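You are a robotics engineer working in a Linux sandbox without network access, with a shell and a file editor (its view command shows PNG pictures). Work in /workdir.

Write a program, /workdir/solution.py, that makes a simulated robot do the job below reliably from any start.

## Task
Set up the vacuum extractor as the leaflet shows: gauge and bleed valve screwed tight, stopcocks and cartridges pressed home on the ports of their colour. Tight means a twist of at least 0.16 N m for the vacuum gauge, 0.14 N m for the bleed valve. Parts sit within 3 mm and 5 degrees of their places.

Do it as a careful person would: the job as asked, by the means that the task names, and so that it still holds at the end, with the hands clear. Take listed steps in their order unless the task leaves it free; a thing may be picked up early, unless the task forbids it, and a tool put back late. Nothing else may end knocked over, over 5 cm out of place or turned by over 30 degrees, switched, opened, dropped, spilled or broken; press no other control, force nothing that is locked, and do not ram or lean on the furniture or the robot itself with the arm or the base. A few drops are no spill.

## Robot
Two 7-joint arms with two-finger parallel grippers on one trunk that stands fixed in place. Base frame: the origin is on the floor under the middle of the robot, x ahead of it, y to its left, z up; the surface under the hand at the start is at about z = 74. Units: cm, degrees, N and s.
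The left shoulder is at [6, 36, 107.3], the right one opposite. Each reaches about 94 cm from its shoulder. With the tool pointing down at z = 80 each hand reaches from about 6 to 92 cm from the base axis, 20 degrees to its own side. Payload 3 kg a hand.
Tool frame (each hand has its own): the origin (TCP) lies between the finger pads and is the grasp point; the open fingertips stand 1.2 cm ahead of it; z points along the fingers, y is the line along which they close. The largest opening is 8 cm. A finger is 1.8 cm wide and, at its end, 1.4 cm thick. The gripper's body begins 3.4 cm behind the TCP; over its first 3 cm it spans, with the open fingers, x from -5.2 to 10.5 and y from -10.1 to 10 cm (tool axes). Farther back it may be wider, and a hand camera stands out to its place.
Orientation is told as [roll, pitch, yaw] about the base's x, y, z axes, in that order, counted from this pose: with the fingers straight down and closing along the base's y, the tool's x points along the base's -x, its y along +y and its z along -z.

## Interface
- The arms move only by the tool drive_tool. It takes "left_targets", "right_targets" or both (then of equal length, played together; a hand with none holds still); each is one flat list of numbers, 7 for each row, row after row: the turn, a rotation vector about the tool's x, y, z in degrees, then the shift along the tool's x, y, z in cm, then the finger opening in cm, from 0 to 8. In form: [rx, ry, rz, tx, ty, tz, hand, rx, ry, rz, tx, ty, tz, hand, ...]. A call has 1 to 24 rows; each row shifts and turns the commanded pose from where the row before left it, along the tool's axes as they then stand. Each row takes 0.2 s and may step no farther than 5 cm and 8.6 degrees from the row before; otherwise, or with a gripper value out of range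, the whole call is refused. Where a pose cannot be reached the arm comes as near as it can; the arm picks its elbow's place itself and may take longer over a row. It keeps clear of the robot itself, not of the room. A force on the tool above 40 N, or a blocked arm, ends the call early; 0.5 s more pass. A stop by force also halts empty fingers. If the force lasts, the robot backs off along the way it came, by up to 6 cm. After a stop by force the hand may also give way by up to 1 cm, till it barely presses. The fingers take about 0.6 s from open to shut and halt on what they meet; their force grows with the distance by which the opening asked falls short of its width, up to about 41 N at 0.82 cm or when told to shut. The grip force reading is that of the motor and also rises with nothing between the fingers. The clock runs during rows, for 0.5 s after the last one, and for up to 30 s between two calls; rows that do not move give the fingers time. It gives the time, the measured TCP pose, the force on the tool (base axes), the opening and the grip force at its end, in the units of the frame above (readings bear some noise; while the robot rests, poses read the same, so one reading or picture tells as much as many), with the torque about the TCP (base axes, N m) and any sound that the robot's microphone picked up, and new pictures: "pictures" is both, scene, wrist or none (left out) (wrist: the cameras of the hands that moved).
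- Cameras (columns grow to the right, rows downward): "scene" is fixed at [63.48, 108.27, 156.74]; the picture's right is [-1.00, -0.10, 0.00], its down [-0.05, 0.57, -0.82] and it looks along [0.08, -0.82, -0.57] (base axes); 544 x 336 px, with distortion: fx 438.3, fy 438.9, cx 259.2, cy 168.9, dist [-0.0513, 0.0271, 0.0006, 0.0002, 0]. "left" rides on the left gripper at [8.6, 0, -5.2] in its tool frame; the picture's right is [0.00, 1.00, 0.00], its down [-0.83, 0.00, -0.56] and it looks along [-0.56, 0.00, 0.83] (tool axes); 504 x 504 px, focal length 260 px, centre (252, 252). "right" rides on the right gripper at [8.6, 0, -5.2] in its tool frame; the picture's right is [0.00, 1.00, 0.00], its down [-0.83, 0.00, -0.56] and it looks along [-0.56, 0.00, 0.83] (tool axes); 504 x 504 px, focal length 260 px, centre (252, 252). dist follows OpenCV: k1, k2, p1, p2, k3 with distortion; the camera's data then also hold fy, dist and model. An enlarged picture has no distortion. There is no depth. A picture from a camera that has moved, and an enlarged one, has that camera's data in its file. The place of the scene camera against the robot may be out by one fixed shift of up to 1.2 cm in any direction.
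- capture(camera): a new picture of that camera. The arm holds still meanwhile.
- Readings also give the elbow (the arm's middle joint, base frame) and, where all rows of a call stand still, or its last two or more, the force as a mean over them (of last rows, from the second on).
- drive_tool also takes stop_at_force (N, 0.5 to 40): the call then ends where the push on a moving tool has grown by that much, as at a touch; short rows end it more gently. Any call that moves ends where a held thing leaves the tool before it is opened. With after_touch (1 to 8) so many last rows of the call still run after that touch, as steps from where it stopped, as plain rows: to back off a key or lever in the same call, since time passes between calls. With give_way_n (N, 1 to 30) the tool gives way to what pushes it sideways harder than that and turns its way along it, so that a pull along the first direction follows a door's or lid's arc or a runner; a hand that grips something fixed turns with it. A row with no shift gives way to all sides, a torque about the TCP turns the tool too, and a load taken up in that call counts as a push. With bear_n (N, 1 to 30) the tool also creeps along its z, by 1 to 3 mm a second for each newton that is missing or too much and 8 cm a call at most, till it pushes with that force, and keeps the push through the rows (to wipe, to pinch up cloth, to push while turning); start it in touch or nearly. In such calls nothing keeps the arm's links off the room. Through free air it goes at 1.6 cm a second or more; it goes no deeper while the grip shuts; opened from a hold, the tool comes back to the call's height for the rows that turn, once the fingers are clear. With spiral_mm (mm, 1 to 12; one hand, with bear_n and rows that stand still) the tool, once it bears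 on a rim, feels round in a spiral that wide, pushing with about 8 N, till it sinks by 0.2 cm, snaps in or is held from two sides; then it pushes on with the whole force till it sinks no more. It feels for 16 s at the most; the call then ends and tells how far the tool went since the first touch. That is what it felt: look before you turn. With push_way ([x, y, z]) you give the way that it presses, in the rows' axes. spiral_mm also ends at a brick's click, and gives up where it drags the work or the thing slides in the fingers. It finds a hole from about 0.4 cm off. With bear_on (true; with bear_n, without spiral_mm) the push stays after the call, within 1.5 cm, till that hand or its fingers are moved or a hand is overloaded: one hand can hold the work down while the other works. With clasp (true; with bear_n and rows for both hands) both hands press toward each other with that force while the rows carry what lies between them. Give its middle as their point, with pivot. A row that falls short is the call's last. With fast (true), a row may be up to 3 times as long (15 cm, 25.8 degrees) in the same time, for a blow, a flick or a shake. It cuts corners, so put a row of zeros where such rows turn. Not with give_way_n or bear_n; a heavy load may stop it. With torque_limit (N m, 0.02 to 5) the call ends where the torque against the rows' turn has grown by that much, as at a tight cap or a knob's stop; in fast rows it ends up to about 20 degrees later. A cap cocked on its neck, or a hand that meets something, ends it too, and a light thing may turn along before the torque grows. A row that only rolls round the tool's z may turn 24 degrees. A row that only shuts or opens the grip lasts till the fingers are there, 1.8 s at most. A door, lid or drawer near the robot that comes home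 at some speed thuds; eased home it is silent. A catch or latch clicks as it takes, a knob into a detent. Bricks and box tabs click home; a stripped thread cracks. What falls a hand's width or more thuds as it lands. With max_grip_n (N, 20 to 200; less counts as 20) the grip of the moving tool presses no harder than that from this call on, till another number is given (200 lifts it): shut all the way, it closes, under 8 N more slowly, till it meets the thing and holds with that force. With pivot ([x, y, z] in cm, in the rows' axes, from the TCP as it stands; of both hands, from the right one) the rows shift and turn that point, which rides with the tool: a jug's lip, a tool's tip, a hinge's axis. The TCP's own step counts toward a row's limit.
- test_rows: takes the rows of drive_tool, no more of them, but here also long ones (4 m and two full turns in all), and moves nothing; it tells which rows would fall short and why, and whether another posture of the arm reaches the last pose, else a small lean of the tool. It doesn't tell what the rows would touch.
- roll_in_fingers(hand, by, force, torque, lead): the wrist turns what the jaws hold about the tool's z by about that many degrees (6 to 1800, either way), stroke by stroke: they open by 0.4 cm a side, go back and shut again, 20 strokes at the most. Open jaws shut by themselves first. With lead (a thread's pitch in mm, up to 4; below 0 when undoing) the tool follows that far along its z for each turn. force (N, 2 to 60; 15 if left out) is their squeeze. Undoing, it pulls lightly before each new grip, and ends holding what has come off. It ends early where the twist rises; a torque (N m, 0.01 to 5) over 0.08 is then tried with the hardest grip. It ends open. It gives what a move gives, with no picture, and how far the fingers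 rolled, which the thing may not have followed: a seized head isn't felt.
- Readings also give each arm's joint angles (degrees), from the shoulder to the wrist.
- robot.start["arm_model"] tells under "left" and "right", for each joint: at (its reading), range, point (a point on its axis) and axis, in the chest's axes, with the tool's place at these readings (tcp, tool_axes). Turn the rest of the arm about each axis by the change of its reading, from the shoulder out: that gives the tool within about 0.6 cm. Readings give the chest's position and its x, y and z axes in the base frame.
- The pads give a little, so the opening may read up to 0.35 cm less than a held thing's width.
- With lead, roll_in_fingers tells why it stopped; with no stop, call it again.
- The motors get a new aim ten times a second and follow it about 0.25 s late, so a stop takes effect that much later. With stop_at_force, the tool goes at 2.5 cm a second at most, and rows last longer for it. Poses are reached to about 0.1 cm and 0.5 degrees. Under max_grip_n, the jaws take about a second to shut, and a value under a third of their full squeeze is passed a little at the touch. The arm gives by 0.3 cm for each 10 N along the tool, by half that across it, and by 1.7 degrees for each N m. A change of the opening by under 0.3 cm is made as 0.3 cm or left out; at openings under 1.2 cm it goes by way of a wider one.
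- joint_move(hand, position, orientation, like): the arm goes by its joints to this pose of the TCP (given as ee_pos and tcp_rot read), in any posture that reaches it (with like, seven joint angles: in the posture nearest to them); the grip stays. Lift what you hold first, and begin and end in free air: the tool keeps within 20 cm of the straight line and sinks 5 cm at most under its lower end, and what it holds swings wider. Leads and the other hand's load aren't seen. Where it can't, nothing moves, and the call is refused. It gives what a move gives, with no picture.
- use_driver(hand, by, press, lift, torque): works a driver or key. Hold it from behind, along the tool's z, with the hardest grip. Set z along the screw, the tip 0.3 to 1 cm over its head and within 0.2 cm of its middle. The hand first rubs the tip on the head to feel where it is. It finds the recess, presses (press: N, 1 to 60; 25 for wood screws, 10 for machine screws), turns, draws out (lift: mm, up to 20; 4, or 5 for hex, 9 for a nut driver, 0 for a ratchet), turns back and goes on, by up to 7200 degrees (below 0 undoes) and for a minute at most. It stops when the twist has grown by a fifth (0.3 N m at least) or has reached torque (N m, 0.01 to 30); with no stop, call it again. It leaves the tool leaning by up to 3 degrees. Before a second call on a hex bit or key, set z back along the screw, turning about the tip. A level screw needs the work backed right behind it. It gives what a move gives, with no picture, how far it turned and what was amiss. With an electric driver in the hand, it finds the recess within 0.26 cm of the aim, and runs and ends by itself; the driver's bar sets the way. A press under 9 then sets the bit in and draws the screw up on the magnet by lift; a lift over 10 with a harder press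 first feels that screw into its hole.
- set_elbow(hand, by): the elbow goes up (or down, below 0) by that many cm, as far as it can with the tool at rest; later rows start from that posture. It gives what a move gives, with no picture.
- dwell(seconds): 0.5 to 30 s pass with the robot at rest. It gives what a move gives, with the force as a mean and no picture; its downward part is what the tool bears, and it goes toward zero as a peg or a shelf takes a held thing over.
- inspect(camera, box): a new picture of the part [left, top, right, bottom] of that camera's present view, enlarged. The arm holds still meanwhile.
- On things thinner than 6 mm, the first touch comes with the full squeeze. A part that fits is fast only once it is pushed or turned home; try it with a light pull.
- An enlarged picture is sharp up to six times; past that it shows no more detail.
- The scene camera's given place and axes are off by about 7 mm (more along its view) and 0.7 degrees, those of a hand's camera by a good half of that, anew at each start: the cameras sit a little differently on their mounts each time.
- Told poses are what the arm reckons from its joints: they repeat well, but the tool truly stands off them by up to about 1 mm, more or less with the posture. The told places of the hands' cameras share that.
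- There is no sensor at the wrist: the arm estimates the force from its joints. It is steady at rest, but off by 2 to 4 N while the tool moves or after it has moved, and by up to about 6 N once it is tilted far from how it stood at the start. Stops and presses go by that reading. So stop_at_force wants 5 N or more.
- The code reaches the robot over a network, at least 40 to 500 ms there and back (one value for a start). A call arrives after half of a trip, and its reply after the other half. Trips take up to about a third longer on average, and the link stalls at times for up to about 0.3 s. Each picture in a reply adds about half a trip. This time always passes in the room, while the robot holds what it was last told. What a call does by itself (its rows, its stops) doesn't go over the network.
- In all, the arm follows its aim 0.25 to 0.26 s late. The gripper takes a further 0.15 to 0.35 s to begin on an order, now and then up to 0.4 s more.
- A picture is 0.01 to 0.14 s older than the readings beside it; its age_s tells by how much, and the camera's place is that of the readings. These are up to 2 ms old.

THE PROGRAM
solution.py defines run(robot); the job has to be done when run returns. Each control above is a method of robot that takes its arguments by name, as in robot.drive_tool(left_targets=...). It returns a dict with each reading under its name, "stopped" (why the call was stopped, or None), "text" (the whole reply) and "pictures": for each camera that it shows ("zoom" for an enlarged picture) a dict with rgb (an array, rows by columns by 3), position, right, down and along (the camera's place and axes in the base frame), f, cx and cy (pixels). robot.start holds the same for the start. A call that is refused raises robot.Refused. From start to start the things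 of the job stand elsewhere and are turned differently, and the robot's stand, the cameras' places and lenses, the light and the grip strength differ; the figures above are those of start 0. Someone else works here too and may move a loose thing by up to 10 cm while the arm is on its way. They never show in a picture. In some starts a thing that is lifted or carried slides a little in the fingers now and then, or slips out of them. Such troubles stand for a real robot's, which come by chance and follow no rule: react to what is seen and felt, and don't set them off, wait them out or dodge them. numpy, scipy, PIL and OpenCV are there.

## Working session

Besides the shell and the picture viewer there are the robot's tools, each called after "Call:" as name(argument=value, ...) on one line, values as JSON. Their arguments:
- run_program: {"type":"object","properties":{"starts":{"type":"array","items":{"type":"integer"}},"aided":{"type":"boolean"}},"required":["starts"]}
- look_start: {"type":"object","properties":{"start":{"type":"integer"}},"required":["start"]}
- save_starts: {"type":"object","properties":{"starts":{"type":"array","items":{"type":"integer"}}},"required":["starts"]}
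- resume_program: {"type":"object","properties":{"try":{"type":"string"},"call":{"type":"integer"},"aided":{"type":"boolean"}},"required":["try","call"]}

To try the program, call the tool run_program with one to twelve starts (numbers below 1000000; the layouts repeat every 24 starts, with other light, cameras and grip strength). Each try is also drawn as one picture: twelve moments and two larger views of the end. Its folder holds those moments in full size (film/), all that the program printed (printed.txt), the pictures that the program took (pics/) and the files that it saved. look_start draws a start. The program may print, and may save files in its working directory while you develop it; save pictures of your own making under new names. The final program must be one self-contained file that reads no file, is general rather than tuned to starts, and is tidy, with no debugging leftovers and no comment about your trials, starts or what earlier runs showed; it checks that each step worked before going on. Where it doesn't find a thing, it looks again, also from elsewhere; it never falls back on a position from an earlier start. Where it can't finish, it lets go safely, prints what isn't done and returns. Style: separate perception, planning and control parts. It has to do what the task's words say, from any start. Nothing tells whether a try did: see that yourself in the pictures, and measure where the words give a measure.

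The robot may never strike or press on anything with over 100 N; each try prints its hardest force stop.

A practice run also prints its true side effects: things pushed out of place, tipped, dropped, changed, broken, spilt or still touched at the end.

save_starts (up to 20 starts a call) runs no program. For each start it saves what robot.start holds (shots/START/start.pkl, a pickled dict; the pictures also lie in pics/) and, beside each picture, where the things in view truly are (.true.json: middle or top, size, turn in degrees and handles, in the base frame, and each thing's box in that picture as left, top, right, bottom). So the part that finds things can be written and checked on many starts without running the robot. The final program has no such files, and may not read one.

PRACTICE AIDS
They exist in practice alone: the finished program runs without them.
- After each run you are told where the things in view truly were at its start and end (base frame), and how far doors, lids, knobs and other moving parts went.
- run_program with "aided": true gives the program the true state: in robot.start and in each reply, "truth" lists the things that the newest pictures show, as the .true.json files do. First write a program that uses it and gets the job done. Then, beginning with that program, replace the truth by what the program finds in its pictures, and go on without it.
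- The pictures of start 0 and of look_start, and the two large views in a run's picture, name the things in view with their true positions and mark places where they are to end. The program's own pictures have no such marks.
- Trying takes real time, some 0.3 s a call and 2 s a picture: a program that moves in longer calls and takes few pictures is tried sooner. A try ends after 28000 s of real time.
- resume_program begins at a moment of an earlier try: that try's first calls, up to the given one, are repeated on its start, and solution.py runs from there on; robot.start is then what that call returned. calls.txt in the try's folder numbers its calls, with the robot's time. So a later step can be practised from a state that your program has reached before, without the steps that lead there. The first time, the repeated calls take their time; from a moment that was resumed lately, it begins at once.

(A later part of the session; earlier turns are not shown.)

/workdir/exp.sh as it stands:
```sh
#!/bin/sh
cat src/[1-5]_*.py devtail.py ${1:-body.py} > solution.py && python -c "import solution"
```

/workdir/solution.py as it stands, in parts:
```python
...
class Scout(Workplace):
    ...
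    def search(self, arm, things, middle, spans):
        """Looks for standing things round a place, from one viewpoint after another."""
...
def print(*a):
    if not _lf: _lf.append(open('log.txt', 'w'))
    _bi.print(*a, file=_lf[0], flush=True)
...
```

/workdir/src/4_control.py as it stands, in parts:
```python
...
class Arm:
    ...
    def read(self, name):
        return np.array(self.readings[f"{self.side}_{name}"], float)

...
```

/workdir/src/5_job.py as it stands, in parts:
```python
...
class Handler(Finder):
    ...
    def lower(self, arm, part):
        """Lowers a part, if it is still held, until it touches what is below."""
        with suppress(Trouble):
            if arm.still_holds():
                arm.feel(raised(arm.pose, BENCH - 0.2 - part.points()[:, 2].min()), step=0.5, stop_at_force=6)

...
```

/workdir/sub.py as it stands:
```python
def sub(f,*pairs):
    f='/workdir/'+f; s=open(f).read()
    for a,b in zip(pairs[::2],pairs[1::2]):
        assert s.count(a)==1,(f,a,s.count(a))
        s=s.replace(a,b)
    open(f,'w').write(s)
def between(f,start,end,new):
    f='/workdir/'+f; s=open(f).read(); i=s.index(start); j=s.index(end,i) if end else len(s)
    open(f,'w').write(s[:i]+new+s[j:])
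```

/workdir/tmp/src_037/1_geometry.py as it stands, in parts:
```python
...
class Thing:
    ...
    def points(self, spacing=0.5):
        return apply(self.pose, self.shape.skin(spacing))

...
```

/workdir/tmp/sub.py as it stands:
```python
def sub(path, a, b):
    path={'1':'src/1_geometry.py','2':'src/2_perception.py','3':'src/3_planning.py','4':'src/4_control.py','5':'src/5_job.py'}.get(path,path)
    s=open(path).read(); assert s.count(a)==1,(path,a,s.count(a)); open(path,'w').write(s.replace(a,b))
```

```bash
cd /workdir && cp -r src tmp/src_044 && python - <<'E'
exec(open('tmp/sub.py').read())
sub('5', "BENCH - 0.2 - part.points()[:, 2].min()), step=0.5, stop_at_force=6)", "BENCH - 0.2 - part.points()[:, 2].min()), step=0.2, stop_at_force=6)")
E
sed -i "s/^SEED = 3; MODES = .*/SEED = 3; MODES = ['s']; TRIES = 6/" tmp/b3.py && ./exp.sh tmp/b3.py && awk 'length>120' src/*.py; cat rep.sh; cat devtail.py
```

```text
#!/bin/sh
# non-routine lines of each log
for d in runs/$1*; do echo "#### $d"; grep -vE '^  \[[0-9]+\] (locate|measure|search)|^    (drive|roll_|grasp|inserted)|^  calib|^== [^f]' $d/log.txt | cut -c1-${2:-210} | head -${3:-14}; done


# ---------------------------------------------------------------- dev only
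import pickle as _pk, traceback as _tb, time as _time
LOG = []; NCALL = [0]
import builtins as _bi
_lf = []
def print(*a):
    if not _lf: _lf.append(open('log.txt', 'w'))
    _bi.print(*a, file=_lf[0], flush=True)
def say(arm, tag=''):
    r = arm.readings; h = arm.side
    st = (r.get('stopped') or '').replace('the force on the tool changed by as much as was asked', 'touch').split('; the commanded')[0].replace('stopped in ', '')
    print(tag, 'call', NCALL[0], 't', r['time'], r[h+'_ee_pos'], r[h+'_tcp_rot'], 'F', r[h+'_ft_force'], 'Tz', r[h+'_wrist_torque'][2], 'o', r[h+'_opening'], r[h+'_finger_force'], st[:130], r.get('heard') or '')
def keep(view, tag, items=()):
    LOG.append(dict(tag=tag, rgb=cv2.imencode('.jpg', view.rgb, [1, 97, cv2.IMWRITE_JPEG_SAMPLING_FACTOR, cv2.IMWRITE_JPEG_SAMPLING_FACTOR_444])[1].ravel(), told=view.told, pose=view.pose, f=view.focal, centre=view.centre, screens=[(s.solids, p) for s, p in view.screens],
                    marks=[view.project(view.edges(s, p)[0]) for s, p in items], poses=[p for s, p in items], call=NCALL[0]))
def ps(p): return '(%.2f %.2f %.2f | yaw %.2f tilt %.2f)' % (*p[:3, 3], yaw_of(p), tilt_of(p))
def pl(p): return '(%.2f %.2f %.2f | dir %.0f tilt %.1f)' % (*p[:3, 3], bearing(p[:, 2]), tilt_of(p))
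def dump(): _pk.dump(LOG, open('log.pkl', 'wb'))
def _wrap(name):
    f = getattr(Job, name)
    def g(self, arm, x, *a, **k):
        thing = x.base if name == 'measure_seat' else x
        before = thing.pose.copy()
        out = f(self, arm, x, *a, **k)
        mark, view = out
        d = inv(arm.pose if name == 'measure_held' else upright(before))
        ch = (d @ thing.pose)[:3, 3] - (d @ before)[:3, 3]
        extra = part_colour(view, thing, thing.pose) if thing.colour and name == 'measure' else ''
        print('  [%d] %s %s %.2f %s change %s rot %s' % (len(LOG), name, thing, mark, ps(thing.pose), ch.round(2), rotvec(d @ thing.pose @ inv(before) @ inv(d)).round(2)), extra)
        keep(view, f'{name} {thing}', [(thing.whole, thing.pose)]); LOG[-1]['tool'] = arm.pose; LOG[-1]['before'] = before
        return out
    setattr(Job, name, g)
for _n in ('locate', 'measure', 'measure_held', 'measure_seat', 'measure_seated'): _wrap(_n)
_sb = search_bench
def search_bench(view, shape, middle, spans):
    r = _sb(view, shape, middle, spans)
    print('  [%d] search %.2f %s next %.2f' % (len(LOG), r[0][0], ps(r[0][1]), max([b for b, Q in r if apart(Q, r[0][1])[0] > 1] + [0])))
    keep(view, 'search', [(shape, r[0][1])]); return r
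_cal = calibrate
def calibrate(groups, shape, poses):
    c, P = _cal(groups, shape, poses)
    print('  calib', c[:3, 3].round(2), rotvec(c).round(2), ps(P), [round(agreement([v], shape, P), 2) for g in groups for v in g]); return c, P
_fp = fit_perched
def fit_perched(views, part, spot):
    m, P = _fp(views, part, spot)
    print('  [%d] perched %s %.2f %s off %s' % (len(LOG), part, m, ps(P), (P - spot)[:3, 3].round(2)))
    for v in views: keep(v, f'perched {part}', [(part.shape, P)])
    return m, P
_tt = telltales
def telltales(view, part, things, count):
    r = _tt(view, part, things, count)
    print('  [%d] telltales %s' % (len(LOG), part), [p.round(1).tolist() for p in r]); keep(view, f'overview {part}')
    LOG[-1]['marks'] = [view.project(np.array(r))] if r else []; LOG[-1]['things'] = [(t.kind, t.pose) for t in things]; LOG[-1]['lost'] = part.pose
    return r
_sa = search_askew
def search_askew(views, part):
    r = _sa(views, part); print('  [%d] askew' % len(LOG), [(round(m, 2), apply(p, (0, 0, part.shape.height / 2)).round(1).tolist(), round(yaw_of(p)), round(tilt_of(p))) for m, p in r[:2]])
    for v in views: keep(v, 'askew', [(part.shape, r[0][1])])
    return r
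_so = Job.settle_on
def _s(self, part, views, fits):
    fits = sorted(fits, key=first, reverse=True); ok = _so(self, part, views, fits)
    P = part.pose if ok else fits[0][1]
    print('  [%d] settle %s %s' % (len(LOG), part, ok), pl(P), [(round(m, 2), round(tilt_of(p)), round(clearance(apply(p, part.shape.skin()), [t for t in self.others(part) if t is not part.home], from_above=False), 2)) for m, p in fits[:3]])
    for v in views: keep(v, f'settle {part}', [(part.shape, P)]); LOG[-1]['things'] = [(t.kind, t.pose) for t in self.others(part)]
    return ok
Job.settle_on = _s
def truth_of(J, part):
    T = {}
    for cam in ('scene', 'left', 'right'):
        for t in J.arms['left'].robot.capture(camera=cam).get('truth', []):
            if part.kind in t['name'] and (part.colour or '') in t['name']: T[tuple(t['centre'])] = (t['centre'], t['yaw'], t['tilt'])
    known = [apply(t.pose, (0, 0, t.shape.height / 2)) for t in J.others(part) if t.kind == part.kind]
    return [t for t in T.values() if all(np.linalg.norm(t[0] - q) > 1 for q in known)]
_find = Job.find
def _f(self, part, seat):
    mark(self, 'find ' + str(part)); print('  lost at', ps(part.pose))
    try: _find(self, part, seat)
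    finally: print('  FOUND' if not part.lost else '  NOT FOUND', part, 'on', part.carrier, 'mid', apply(part.pose, (0, 0, part.shape.height / 2)).round(1), pl(part.pose), 'truth', truth_of(self, part) if 'truth' in self.arms['left'].robot.start else '')
Job.find = _f
_pr = plan_rescue
def plan_rescue(part, slots, things):
    t = _time.process_time(); side, tool, opening = _pr(part, slots, things)
    print('  rescue', side, 'lean', split(tool, side).round(0), 'hold', (inv(part.pose) @ tool)[:3, 3].round(2), 'axis in tool', (inv(tool) @ part.pose)[:3, 2].round(2), opening, 'cpu %.0f' % (_time.process_time() - t))
    return side, tool, opening
_pl = plan_lay
def plan_lay(kind, grip, side, things, start):
    t = _time.process_time(); tool = _pl(kind, grip, side, things, start)
    print('  lay', side, tool[:3, 3].round(1), split(tool, side).round(0), pl(tool @ grip), 'cpu %.0f' % (_time.process_time() - t)); return tool
_call = Arm.call
def _c(self, control, **a):
    s = _call(self, control, **a)
    if s or control != 'drive_tool' or self.readings.get('heard'): say(self, '    ' + control[:5] + ' ' + str({k: v for k, v in a.items() if 'targets' not in k and k not in ('hand', 'push_way')}) + ' ' + str(self.readings.get('fingers rolled', '') if control != 'drive_tool' else ''))
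    self.readings.pop('heard', None)
    return s
Arm.call = _c
_mv = Arm.move
def _m(self, *goals, **k):
    _mv(self, *goals, **k); d, a = apart(self.pose, goals[-1])
    if d > 0.9 or a > 2.5: print('    !short %.2f cm %.1f deg' % (d, a), goals[-1][:3, 3].round(1), split(goals[-1], self.side).round(0), 'margin %.1f' % reach_margin(goals[-1], self.side), self.readings['text'][:200].replace('\n', ' '))
Arm.move = _m
_gr = Arm.grasp
def _g(self, thing, *a):
    try: _gr(self, thing, *a)
    finally: print('    grasp', thing, 'o', self.opening, 'call', NCALL[0])
Arm.grasp = _g
_ins = Job.insert
def _i(self, arm, part, seat, *a):
    try: _ins(self, arm, part, seat, *a)
    finally: print('    inserted', seat.base, ps(inv(seat.pose) @ part.pose), 'lean %.0f' % np.linalg.norm(split(arm.pose, arm.side)[:3]), 'yaw %.0f' % split(arm.pose, arm.side)[3], 'o', arm.opening)
Job.insert = _i
class Counted:
    def __init__(s, robot): s.r = robot; s.start = robot.start; s.Refused = robot.Refused
    def __getattr__(s, n):
        def f(**k): NCALL[0] += 1; return getattr(s.r, n)(**k)
        return f
def state_of(J):
    idx = lambda c: J.things.index(c) if c in J.things else (c.side if c is not None else None)
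    return dict(things=[(t.kind, t.colour, t.pose.round(5).tolist(), idx(t.carrier), idx(t.home), t.lost, t.fast, [h.round(4).tolist() for h in t.bad_holds]) for t in J.things], arms=[(a.correction.tolist(), a.jaws, a.width) for a in J.arms.values()], ports=J.ports, done=[J.things.index(t) for t in DONE], call=NCALL[0])
DONE = []
def load_state(J, S):
    J.things = [Thing(e[0], np.array(e[2])) for e in S['things']]
    for t, (k, c, p, i, h, lost, fast, bad) in zip(J.things, S['things']):
        t.colour, t.lost, t.fast, t.home, t.bad_holds = c, lost, fast, None if h is None else J.things[h], [np.array(b) for b in bad]
        if i is not None: t.put(np.array(p), J.arms[i] if isinstance(i, str) else J.things[i])
    for a, (c, j, w) in zip(J.arms.values(), S['arms']): a.correction, a.jaws, a.width = np.array(c), j, w
    J.ports = S['ports']; DONE[:] = [J.things[i] for i in S['done']]; NCALL[0] = S['call']
_T0 = _time.time(); STATES = {}
def mark(J, name):
    print('== %s call %d t %.0f real %.0f cpu %.0f' % (name, NCALL[0], J.arms['left'].readings['time'], _time.time() - _T0, _time.process_time()))
    STATES[NCALL[0]] = state_of(J); _pk.dump(STATES, open('states.pkl', 'wb'))
_inst = Job.install
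def _in(self, part, *a):
    if part in DONE: return
    mark(self, str(part)); _inst(self, part, *a); DONE.append(part)
Job.install = _in
_dt = Job.draw_tank
def _d(self): mark(self, 'tank'); return _dt(self)
Job.draw_tank = _d

# forced slips: SLIPS[part] = rows of motion after the grasp at which the fingers open for a moment
SLIPS = {}
_drive = Arm.drive
def _dr(self, rows, **o):
    part = self.load[0] if self.load else None
    if part in SLIPS and not o and any(np.abs(r).max() > 0 for r in rows):
        k = SLIPS[part]
        if k >= len(rows): SLIPS[part] -= len(rows)
        else:
            del SLIPS[part]
            rows = [*rows, *[np.zeros(6)] * 3][:k + 3][-24:]; k = len(rows) - 3
            self.call('drive_tool', **{self.side + '_targets': [float(v) for i, r in enumerate(rows) for v in (*r, 0 if i < k else min(8, self.width + 1))]})
            print('!! FORCED SLIP', part, ps(part.pose))
            rows = [np.zeros(6)] * 6
    return _drive(self, rows, **o)
Arm.drive = _dr
```

Call:
run_program(starts=[181,189,190,191])

```text
start 181: the program ran to its end; ended at 1362 s after 416 calls; force stops 0; side effects: none; picture: runs/044_start181/film.png
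truly, at the start (base frame, cm): extractor tank middle [76.6, 2.8, 79.8], turned -74.0 degrees; collection rack middle [59.9, 35.3, 79.0], turned -83.0 degrees; collection tube middle [87.0, 32.3, 79.3], turned -120.0 degrees; collection tube middle [84.7, 28.4, 79.3], turned -120.0 degrees; collection tube middle [82.5, 24.5, 79.3], turned -120.0 degrees; collection tube middle [80.2, 20.6, 79.3], turned -120.0 degrees; extractor lid middle [62.3, -13.4, 76.6], turned -91.0 degrees; vacuum gauge middle [71.9, 26.2, 76.5], turned -115.0 degrees; bleed valve middle [69.4, 20.7, 76.4], turned -115.0 degrees; red stopcock middle [70.0, -25.6, 76.3], turned -88.0 degrees; yellow stopcock middle [69.8, -16.6, 76.3], turned -88.0 degrees; green stopcock middle [70.2, -30.1, 76.3], turned -88.0 degrees; blue stopcock middle [69.9, -21.1, 76.3], turned -88.0 degrees; red extraction cartridge middle [84.4, -19.1, 78.2], turned -124.0 degrees; yellow extraction cartridge middle [79.4, -26.6, 78.2], turned -124.0 degrees; green extraction cartridge middle [86.9, -15.4, 78.2], turned -124.0 degrees
truly, at the end (base frame, cm): extractor tank middle [57.9, 14.0, 79.8], turned -70.0 degrees; collection rack middle [57.9, 14.0, 80.0], turned -70.0 degrees; collection tube middle [87.0, 32.3, 79.3], turned -120.0 degrees; collection tube middle [84.7, 28.4, 79.3], turned -120.0 degrees; collection tube middle [82.5, 24.5, 79.3], turned -120.0 degrees; collection tube middle [80.2, 20.6, 79.3], turned -120.0 degrees; extractor lid middle [57.8, 14.0, 85.9], turned -70.0 degrees; vacuum gauge middle [71.9, 26.2, 76.5], turned -115.0 degrees; bleed valve middle [69.4, 20.7, 76.4], turned -115.0 degrees; red stopcock middle [55.2, 20.1, 88.7], turned -69.0 degrees; yellow stopcock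 middle [56.5, 16.5, 88.7], turned -70.0 degrees; green stopcock middle [58.4, 11.3, 88.7], turned -70.0 degrees; blue stopcock middle [70.0, -21.0, 76.3], turned -96.0 degrees; red extraction cartridge middle [84.4, -19.1, 78.2], turned -124.0 degrees; yellow extraction cartridge middle [79.4, -26.6, 78.2], turned -124.0 degrees; green extraction cartridge middle [86.9, -15.4, 78.2], turned -124.0 degrees

start 189: the program ran to its end; ended at 841 s after 301 calls; force stops 0; side effects: none; picture: runs/044_start189/film.png
truly, at the start (base frame, cm): extractor tank middle [71.0, 8.9, 79.8], turned -86.0 degrees; collection rack middle [60.5, 32.4, 79.0], turned -88.0 degrees; collection tube middle [81.0, 41.1, 79.3], turned -54.0 degrees; collection tube middle [83.7, 37.5, 79.3], turned -54.0 degrees; collection tube middle [86.4, 33.8, 79.3], turned -54.0 degrees; collection tube middle [89.0, 30.2, 79.3], turned -54.0 degrees; extractor lid middle [59.3, -25.3, 76.6], turned -89.0 degrees; vacuum gauge middle [71.7, 33.2, 76.5], turned -107.0 degrees; bleed valve middle [69.9, 27.4, 76.4], turned -107.0 degrees; red stopcock middle [68.1, -20.4, 76.3], turned -88.0 degrees; yellow stopcock middle [67.9, -11.4, 76.3], turned -88.0 degrees; green stopcock middle [68.2, -24.9, 76.3], turned -88.0 degrees; blue stopcock middle [68.0, -15.9, 76.3], turned -88.0 degrees; red extraction cartridge middle [86.5, -13.5, 78.2], turned -117.0 degrees; yellow extraction cartridge middle [82.5, -21.6, 78.2], turned -117.0 degrees; green extraction cartridge middle [88.6, -9.5, 78.2], turned -117.0 degrees
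truly, at the end (base frame, cm): extractor tank middle [64.9, 5.0, 79.8], turned -110.0 degrees; collection rack middle [60.5, 32.4, 79.0], turned -88.0 degrees; collection tube middle [81.0, 41.1, 79.3], turned -54.0 degrees; collection tube middle [83.7, 37.5, 79.3], turned -54.0 degrees; collection tube middle [86.4, 33.8, 79.3], turned -54.0 degrees; collection tube middle [89.0, 30.2, 79.3], turned -54.0 degrees; extractor lid middle [64.9, 4.9, 85.9], turned -110.0 degrees; vacuum gauge middle [71.7, 33.2, 76.5], turned -107.0 degrees; bleed valve middle [69.9, 27.4, 76.4], turned -107.0 degrees; red stopcock middle [66.8, 11.3, 88.7], turned -110.0 degrees; yellow stopcock middle [65.5, 7.7, 88.7], turned -110.0 degrees; green stopcock middle [63.6, 2.5, 88.7], turned -111.0 degrees; blue stopcock middle [68.1, -15.9, 76.3], turned -88.0 degrees; red extraction cartridge middle [86.5, -13.5, 78.2], turned -117.0 degrees; yellow extraction cartridge middle [82.5, -21.6, 78.2], turned -117.0 degrees; green extraction cartridge middle [88.6, -9.5, 78.2], turned -117.0 degrees

start 190: the program ran to its end; ended at 1027 s after 338 calls; force stops 1, the hardest at 40 N; side effects: none; picture: runs/044_start190/film.png
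truly, at the start (base frame, cm): extractor tank middle [75.7, 4.8, 79.8], turned -68.0 degrees; collection rack middle [58.2, 30.5, 79.0], turned -90.0 degrees; collection tube middle [84.2, 39.6, 79.3], turned -91.0 degrees; collection tube middle [84.1, 35.1, 79.3], turned -91.0 degrees; collection tube middle [84.1, 30.6, 79.3], turned -91.0 degrees; collection tube middle [84.0, 26.1, 79.3], turned -91.0 degrees; extractor lid middle [58.8, -21.1, 76.6], turned -95.0 degrees; vacuum gauge middle [70.7, 37.4, 76.5], turned -63.0 degrees; bleed valve middle [73.5, 32.1, 76.4], turned -63.0 degrees; red stopcock middle [76.3, -26.7, 76.3], turned -60.0 degrees; yellow stopcock middle [71.9, -18.9, 76.3], turned -60.0 degrees; green stopcock middle [78.6, -30.6, 76.3], turned -60.0 degrees; blue stopcock middle [74.1, -22.8, 76.3], turned -60.0 degrees; red extraction cartridge middle [86.9, -19.0, 78.2], turned -98.0 degrees; yellow extraction cartridge middle [85.7, -27.9, 78.2], turned -98.0 degrees; green extraction cartridge middle [87.5, -14.5, 78.2], turned -98.0 degrees
truly, at the end (base frame, cm): extractor tank middle [68.0, 5.0, 79.8], turned -70.0 degrees; collection rack middle [58.2, 30.5, 79.0], turned -90.0 degrees; collection tube middle [84.2, 39.6, 79.3], turned -91.0 degrees; collection tube middle [84.1, 35.1, 79.3], turned -91.0 degrees; collection tube middle [84.1, 30.6, 79.3], turned -91.0 degrees; collection tube middle [84.0, 26.1, 79.3], turned -91.0 degrees; extractor lid middle [68.0, 5.1, 85.9], turned -70.0 degrees; vacuum gauge middle [70.7, 37.4, 76.5], turned -63.0 degrees; bleed valve middle [73.5, 32.1, 76.4], turned -63.0 degrees; red stopcock middle [65.4, 11.2, 88.7], turned -70.0 degrees; yellow stopcock middle [66.7,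 7.6, 88.7], turned -71.0 degrees; green stopcock middle [68.6, 2.4, 88.7], turned -71.0 degrees; blue stopcock middle [74.2, -23.0, 76.3], turned -60.0 degrees; red extraction cartridge middle [86.9, -19.0, 78.2], turned -98.0 degrees; yellow extraction cartridge middle [85.7, -27.9, 78.2], turned -98.0 degrees; green extraction cartridge middle [87.5, -14.5, 78.2], turned -98.0 degrees

start 191: the program ran to its end; ended at 402 s after 192 calls; force stops 0; side effects: none; picture: runs/044_start191/film.png
truly, at the start (base frame, cm): extractor tank middle [79.2, 4.8, 79.8], turned -63.0 degrees; collection rack middle [59.6, 36.7, 79.0], turned -98.0 degrees; collection tube middle [81.5, 43.1, 79.3], turned -75.0 degrees; collection tube middle [82.6, 38.8, 79.3], turned -75.0 degrees; collection tube middle [83.8, 34.4, 79.3], turned -75.0 degrees; collection tube middle [84.9, 30.1, 79.3], turned -75.0 degrees; extractor lid middle [62.3, -27.2, 76.6], turned -79.0 degrees; vacuum gauge middle [69.8, 29.6, 76.5], turned -74.0 degrees; bleed valve middle [71.4, 23.9, 76.4], turned -74.0 degrees; red stopcock middle [74.5, -24.4, 76.3], turned -79.0 degrees; yellow stopcock middle [72.7, -15.6, 76.3], turned -79.0 degrees; green stopcock middle [75.4, -28.9, 76.3], turned -79.0 degrees; blue stopcock middle [73.6, -20.0, 76.3], turned -79.0 degrees; red extraction cartridge middle [87.4, -19.7, 78.2], turned -113.0 degrees; yellow extraction cartridge middle [83.9, -28.0, 78.2], turned -113.0 degrees; green extraction cartridge middle [89.1, -15.5, 78.2], turned -113.0 degrees
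truly, at the end (base frame, cm): extractor tank middle [67.9, 5.1, 79.8], turned -70.0 degrees; collection rack middle [59.6, 36.7, 79.0], turned -98.0 degrees; collection tube middle [81.5, 43.1, 79.3], turned -75.0 degrees; collection tube middle [82.6, 38.8, 79.3], turned -75.0 degrees; collection tube middle [83.8, 34.4, 79.3], turned -75.0 degrees; collection tube middle [84.9, 30.1, 79.3], turned -75.0 degrees; extractor lid middle [68.0, 5.2, 85.9], turned -70.0 degrees; vacuum gauge middle [69.8, 29.6, 76.5], turned -74.0 degrees; bleed valve middle [71.4, 23.9, 76.4], turned -74.0 degrees; red stopcock middle [65.4, 11.2, 88.7], turned -71.0 degrees; yellow stopcock middle [66.7, 7.6, 88.7], turned -69.0 degrees; green stopcock middle [68.6, 2.4, 88.7], turned -70.0 degrees; blue stopcock middle [73.6, -20.0, 76.3], turned -79.0 degrees; red extraction cartridge middle [87.4, -19.7, 78.2], turned -113.0 degrees; yellow extraction cartridge middle [83.9, -28.0, 78.2], turned -113.0 degrees; green extraction cartridge middle [89.1, -15.5, 78.2], turned -113.0 degrees
```

```bash
cd /workdir && for d in runs/044*; do echo "#### $d"; grep -E 'FORCED|RESULT|rescue|lay |FOUND|40 N|force on|stopped|slipped|not |short' $d/log.txt | cut -c1-190 | head -40; done
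```

```text
#### runs/044_start181
RESULT ok rack 
RESULT ok lid 
!! FORCED SLIP red stopcock (67.79 -17.65 87.23 | yaw -85.58 tilt 0.22)
the red stopcock slipped in the fingers
  FOUND red stopcock on None mid [ 65.4 -23.4  74.7] (65.94 -25.09 74.64 | dir 110 tilt 88.9) truth 
  rescue right lean [ 14.   5.   0. 110.] hold [ 0.89 -0.14  2.96] axis in tool [-0.97 -0.    0.24] 2.75 cpu 1
  lay right [ 60.  -42.   75.5] [14. -8.  0. 60.] (58.79 -44.75 74.75 | dir 59 tilt 90.4) cpu 1
  FOUND red stopcock on None mid [ 59.8 -43.2  74.6] (58.93 -44.75 74.59 | dir 59 tilt 89.5) truth 
  rescue right lean [-45.  27.   0.  59.] hold [ 1.03 -0.15  3.17] axis in tool [-0.61  0.   -0.79] 2.75 cpu 1
  FOUND red stopcock on stopcock holder mid [ 70.4 -25.6  76.3] (70.42 -25.61 74.60 | dir -122 tilt 0.0) truth 
the red stopcock slipped in the fingers
  FOUND red stopcock on None mid [ 67.4 -25.5  74.6] (68.70 -26.68 74.62 | dir 137 tilt 90.0) truth 
  rescue right lean [ 18.  20.   0. 137.] hold [-0.95  0.27  3.4 ] axis in tool [-0.89  0.    0.45] 2.0 cpu 0
  lay right [ 60.  -42.   75.6] [ 23. -13.   0.  60.] (58.35 -45.02 74.64 | dir 61 tilt 90.2) cpu 1
  FOUND red stopcock on None mid [ 59.5 -43.5  74.6] (58.63 -45.08 74.56 | dir 61 tilt 90.2) truth 
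  rescue right lean [-46.  25.   0.  61.] hold [-1.09 -0.1   3.15] axis in tool [-0.62 -0.   -0.79] 2.75 cpu 1
the red stopcock stopped 0.7 cm short of its seat
  FOUND red stopcock on stopcock holder mid [ 70.5 -25.6  76.4] (70.48 -25.55 74.69 | dir -64 tilt 0.0) truth 
RESULT ok red stopcock slip
!! FORCED SLIP yellow stopcock (65.16 -3.82 87.21 | yaw -81.27 tilt 0.09)
the yellow stopcock slipped in the fingers
  FOUND yellow stopcock on None mid [67.8 -7.6 74.6] (69.01 -8.90 74.69 | dir 132 tilt 91.3) truth 
  rescue right lean [-11. -10.  -0. 132.] hold [ 0.96 -0.13  3.03] axis in tool [-0.97  0.   -0.24] 2.75 cpu 1
  lay right [ 60.  -42.   75.6] [-17.  10.   0.  60.] (58.86 -44.79 74.73 | dir 60 tilt 90.9) cpu 1
  FOUND yellow stopcock on None mid [ 59.8 -43.2  74.7] (58.94 -44.69 74.73 | dir 61 tilt 91.4) truth 
  rescue right lean [-45.  25.   0.  61.] hold [ 1.   -0.09  3.47] axis in tool [-0.64 -0.   -0.77] 2.75 cpu 2
  FOUND yellow stopcock on stopcock holder mid [ 70.3 -16.5  76.4] (70.28 -16.55 74.63 | dir 114 tilt 0.2) truth 
RESULT ok yellow stopcock slip
!! FORCED SLIP green stopcock (70.60 -30.10 78.62 | yaw -89.02 tilt 0.24)
the green stopcock slipped in the fingers
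  FOUND green stopcock on stopcock holder mid [ 70.6 -30.   76.3] (70.60 -30.03 74.60 | dir 21 tilt 0.2) truth 
RESULT ok green stopcock slip
#### runs/044_start189
RESULT ok lid 
!! FORCED SLIP red stopcock (68.49 -20.44 78.69 | yaw -88.81 tilt 0.05)
the red stopcock slipped in the fingers
  FOUND red stopcock on stopcock holder mid [ 68.4 -20.5  76.3] (68.42 -20.42 74.58 | dir -64 tilt 1.2) truth 
RESULT ok red stopcock slip
!! FORCED SLIP yellow stopcock (68.20 -11.40 78.63 | yaw -89.02 tilt 0.04)
the yellow stopcock slipped in the fingers
  FOUND yellow stopcock on stopcock holder mid [ 68.3 -11.4  76.3] (68.25 -11.43 74.58 | dir 17 tilt 0.1) truth 
RESULT ok yellow stopcock slip
!! FORCED SLIP green stopcock (66.29 -11.35 89.96 | yaw -99.56 tilt 0.35)
the green stopcock slipped in the fingers
  FOUND green stopcock on None mid [ 56.9 -11.3  74.7] (55.16 -11.20 74.76 | dir -3 tilt 92.1) truth 
  rescue right lean [ -2. -40.  -0. 177.] hold [-0.99 -0.11  1.59] axis in tool [ 0.74 -0.    0.67] 2.75 cpu 0
  lay right [ 60.  -39.   75.6] [-14. -38.  -0. 160.] (58.56 -38.08 74.82 | dir -20 tilt 90.7) cpu 1
  FOUND green stopcock on None mid [ 60.1 -38.7  74.6] (58.51 -38.14 74.73 | dir -20 tilt 92.7) truth 
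  rescue right lean [  5.  14.   0. -20.] hold [-0.99 -0.15  3.01] axis in tool [-0.98  0.   -0.21] 2.75 cpu 1
  lay right [ 66.  -42.   76.3] [-16.   9.   0.  60.] (64.40 -44.72 75.39 | dir 60 tilt 90.2) cpu 1
  FOUND green stopcock on None mid [ 65.5 -43.2  74.5] (64.48 -44.69 74.45 | dir 56 tilt 90.0) truth 
  rescue right lean [-43.  29.   0.  56.] hold [-1.19 -0.08  3.16] axis in tool [-0.62 -0.   -0.79] 2.75 cpu 1
the green stopcock stopped 0.6 cm short of its seat
  FOUND green stopcock on stopcock holder mid [ 68.6 -20.3  76.3] (68.60 -20.35 74.55 | dir -174 tilt 0.1) truth 
RESULT ok green stopcock slip
#### runs/044_start190
RESULT ok lid 
!! FORCED SLIP red stopcock (72.80 -13.05 87.22 | yaw -64.13 tilt 0.09)
the red stopcock slipped in the fingers
  FOUND red stopcock on None mid [ 77.7 -14.7  74.6] (75.99 -15.03 74.45 | dir 12 tilt 85.5) truth 
  rescue right lean [0. 0. 0. 0.] hold [-0.74 -0.22  2.96] axis in tool [-0.97  0.21 -0.08] 3.0 cpu 5
  lay right [ 60.  -30.   75.3] [ 0.  0.  0. 60.] (57.86 -32.54 74.84 | dir 54 tilt 89.0) cpu 1
  FOUND red stopcock on None mid [ 58.8 -31.2  74.6] (57.80 -32.61 74.60 | dir 55 tilt 90.3) truth 
  rescue right lean [-43.  30.   0.  55.] hold [-1.06 -0.1   3.15] axis in tool [-0.62 -0.   -0.78] 2.75 cpu 1
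  FOUND red stopcock on stopcock holder mid [ 76.7 -26.5  76.4] (76.69 -26.48 74.61 | dir -42 tilt 0.5) truth 
RESULT ok red stopcock slip
!! FORCED SLIP yellow stopcock (72.39 -18.79 78.60 | yaw -61.65 tilt 0.12)
the yellow stopcock slipped in the fingers
  FOUND yellow stopcock on stopcock holder mid [ 72.3 -18.8  76.3] (72.32 -18.81 74.58 | dir 0 tilt 0.8) truth 
RESULT ok yellow stopcock slip
!! FORCED SLIP green stopcock (78.32 -28.13 87.19 | yaw -62.34 tilt 0.11)
the green stopcock slipped in the fingers
  FOUND green stopcock on None mid [ 82.9 -31.5  74.5] (82.26 -29.87 74.50 | dir -68 tilt 89.4) truth 
  rescue right lean [  0.   0.   0. 112.] hold [ 0.85 -0.17  3.56] axis in tool [ 1.   -0.   -0.01] 2.75 cpu 0
  lay right [ 60.  -30.   75.3] [  0.   0.   0. -60.] (62.02 -32.84 74.65 | dir 120 tilt 90.0) cpu 1
  FOUND green stopcock on None mid [ 61.2 -31.4  74.6] (62.11 -32.86 74.60 | dir 120 tilt 91.1) truth 
  rescue right lean [-45. -26.  -0. 120.] hold [ 1.11 -0.06  3.14] axis in tool [-0.63 -0.   -0.78] 2.75 cpu 2
    drive {}  call 280 t 840.2 [60.31, -30.14, 75.96] [-0.4, 51.9, 120.3] F [2.2, 0.7, 1.2] Tz 0.04 o 1.64 0.1 row 1 (right hand): the force on the tool passed its limit at 40 N (the reading
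the green stopcock slipped in the fingers
  FOUND green stopcock on None mid [ 61.  -31.4  74.6] (61.83 -32.93 74.65 | dir 120 tilt 90.9) truth 
  rescue right lean [-45. -26.  -0. 120.] hold [ 1.03 -0.01  3.48] axis in tool [-0.63  0.   -0.78] 2.5 cpu 1
  FOUND green stopcock on stopcock holder mid [ 72.3 -18.9  76.3] (72.27 -18.88 74.57 | dir 23 tilt 0.3) truth 
RESULT ok green stopcock slip
#### runs/044_start191
RESULT ok lid 
!! FORCED SLIP red stopcock (74.17 -21.62 87.29 | yaw -78.62 tilt 0.52)
the red stopcock slipped in the fingers
  FOUND red stopcock on stopcock holder mid [ 74.9 -24.4  76.3] (74.93 -24.35 74.59 | dir -60 tilt 0.2) truth 
RESULT ok red stopcock slip
!! FORCED SLIP yellow stopcock (73.17 -15.62 78.66 | yaw -79.46 tilt 0.13)
the yellow stopcock slipped in the fingers
  FOUND yellow stopcock on stopcock holder mid [ 73.2 -15.4  76.3] (73.23 -15.44 74.57 | dir -25 tilt 0.4) truth 
RESULT ok yellow stopcock slip
!! FORCED SLIP green stopcock (75.76 -28.80 87.10 | yaw -79.34 tilt 0.15)
the green stopcock slipped in the fingers
  FOUND green stopcock on stopcock holder mid [ 75.8 -28.7  76.3] (75.81 -28.72 74.60 | dir -63 tilt 0.4) truth 
RESULT ok green stopcock slip
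```

```bash
cd /workdir && cat src/[1-5]_*.py > solution.py && python - <<'E'
import ast, re, collections
src = open('solution.py').read(); tree = ast.parse(src)
names = collections.Counter(n.id for n in ast.walk(tree) if isinstance(n, ast.Name) and isinstance(n.ctx, ast.Load))
attrs = collections.Counter(n.attr for n in ast.walk(tree) if isinstance(n, ast.Attribute) and isinstance(n.ctx, ast.Load))
for n in tree.body:
    if isinstance(n, (ast.FunctionDef, ast.ClassDef)) and not names[n.name]: print('unused', n.name)
    if isinstance(n, ast.Assign):
        for t in ast.walk(n.targets[0]):
            if isinstance(t, ast.Name) and not names[t.id]: print('unused const', t.id)
    if isinstance(n, (ast.Import, ast.ImportFrom)):
        for a in n.names:
            if not names[a.asname or a.name]: print('unused import', a.name)
    if isinstance(n, ast.ClassDef):
        for m in n.body:
            if isinstance(m, ast.FunctionDef) and not m.name.startswith('__') and not attrs[m.name]: print('unused method', n.name, m.name)
for f in ast.walk(tree):
    if isinstance(f, ast.FunctionDef):
        loads = {n.id for n in ast.walk(f) if isinstance(n, ast.Name) and isinstance(n.ctx, ast.Load)}
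        stores = {n.id for n in ast.walk(f) if isinstance(n, ast.Name) and isinstance(n.ctx, ast.Store)} | {a.arg for a in f.args.args}
        u = stores - loads - {'_', 'self'}
        if u: print('unused local', f.name, u)
stored = {n.attr for n in ast.walk(tree) if isinstance(n, ast.Attribute) and isinstance(n.ctx, ast.Store)}
print('unused attrs', [a for a in stored if not attrs[a]])
print(len(src.splitlines()), 'lines; longest', max(map(len, src.splitlines())))
print([l for l in src.splitlines() if re.search(r'truth|open\(|start \d|trial|debug|TODO|pickle', l)])
E
grep -n "print(" solution.py; cp solution.py tmp/final_045.py
```

```text
unused run
unused attrs []
2045 lines; longest 120
[]
1825:                print(trouble)
1938:                print(trouble)
1940:                print(trouble)
2043:            print(f"{trouble}; not done: " + ", ".join(name for name, _ in job.steps[index:]))
```

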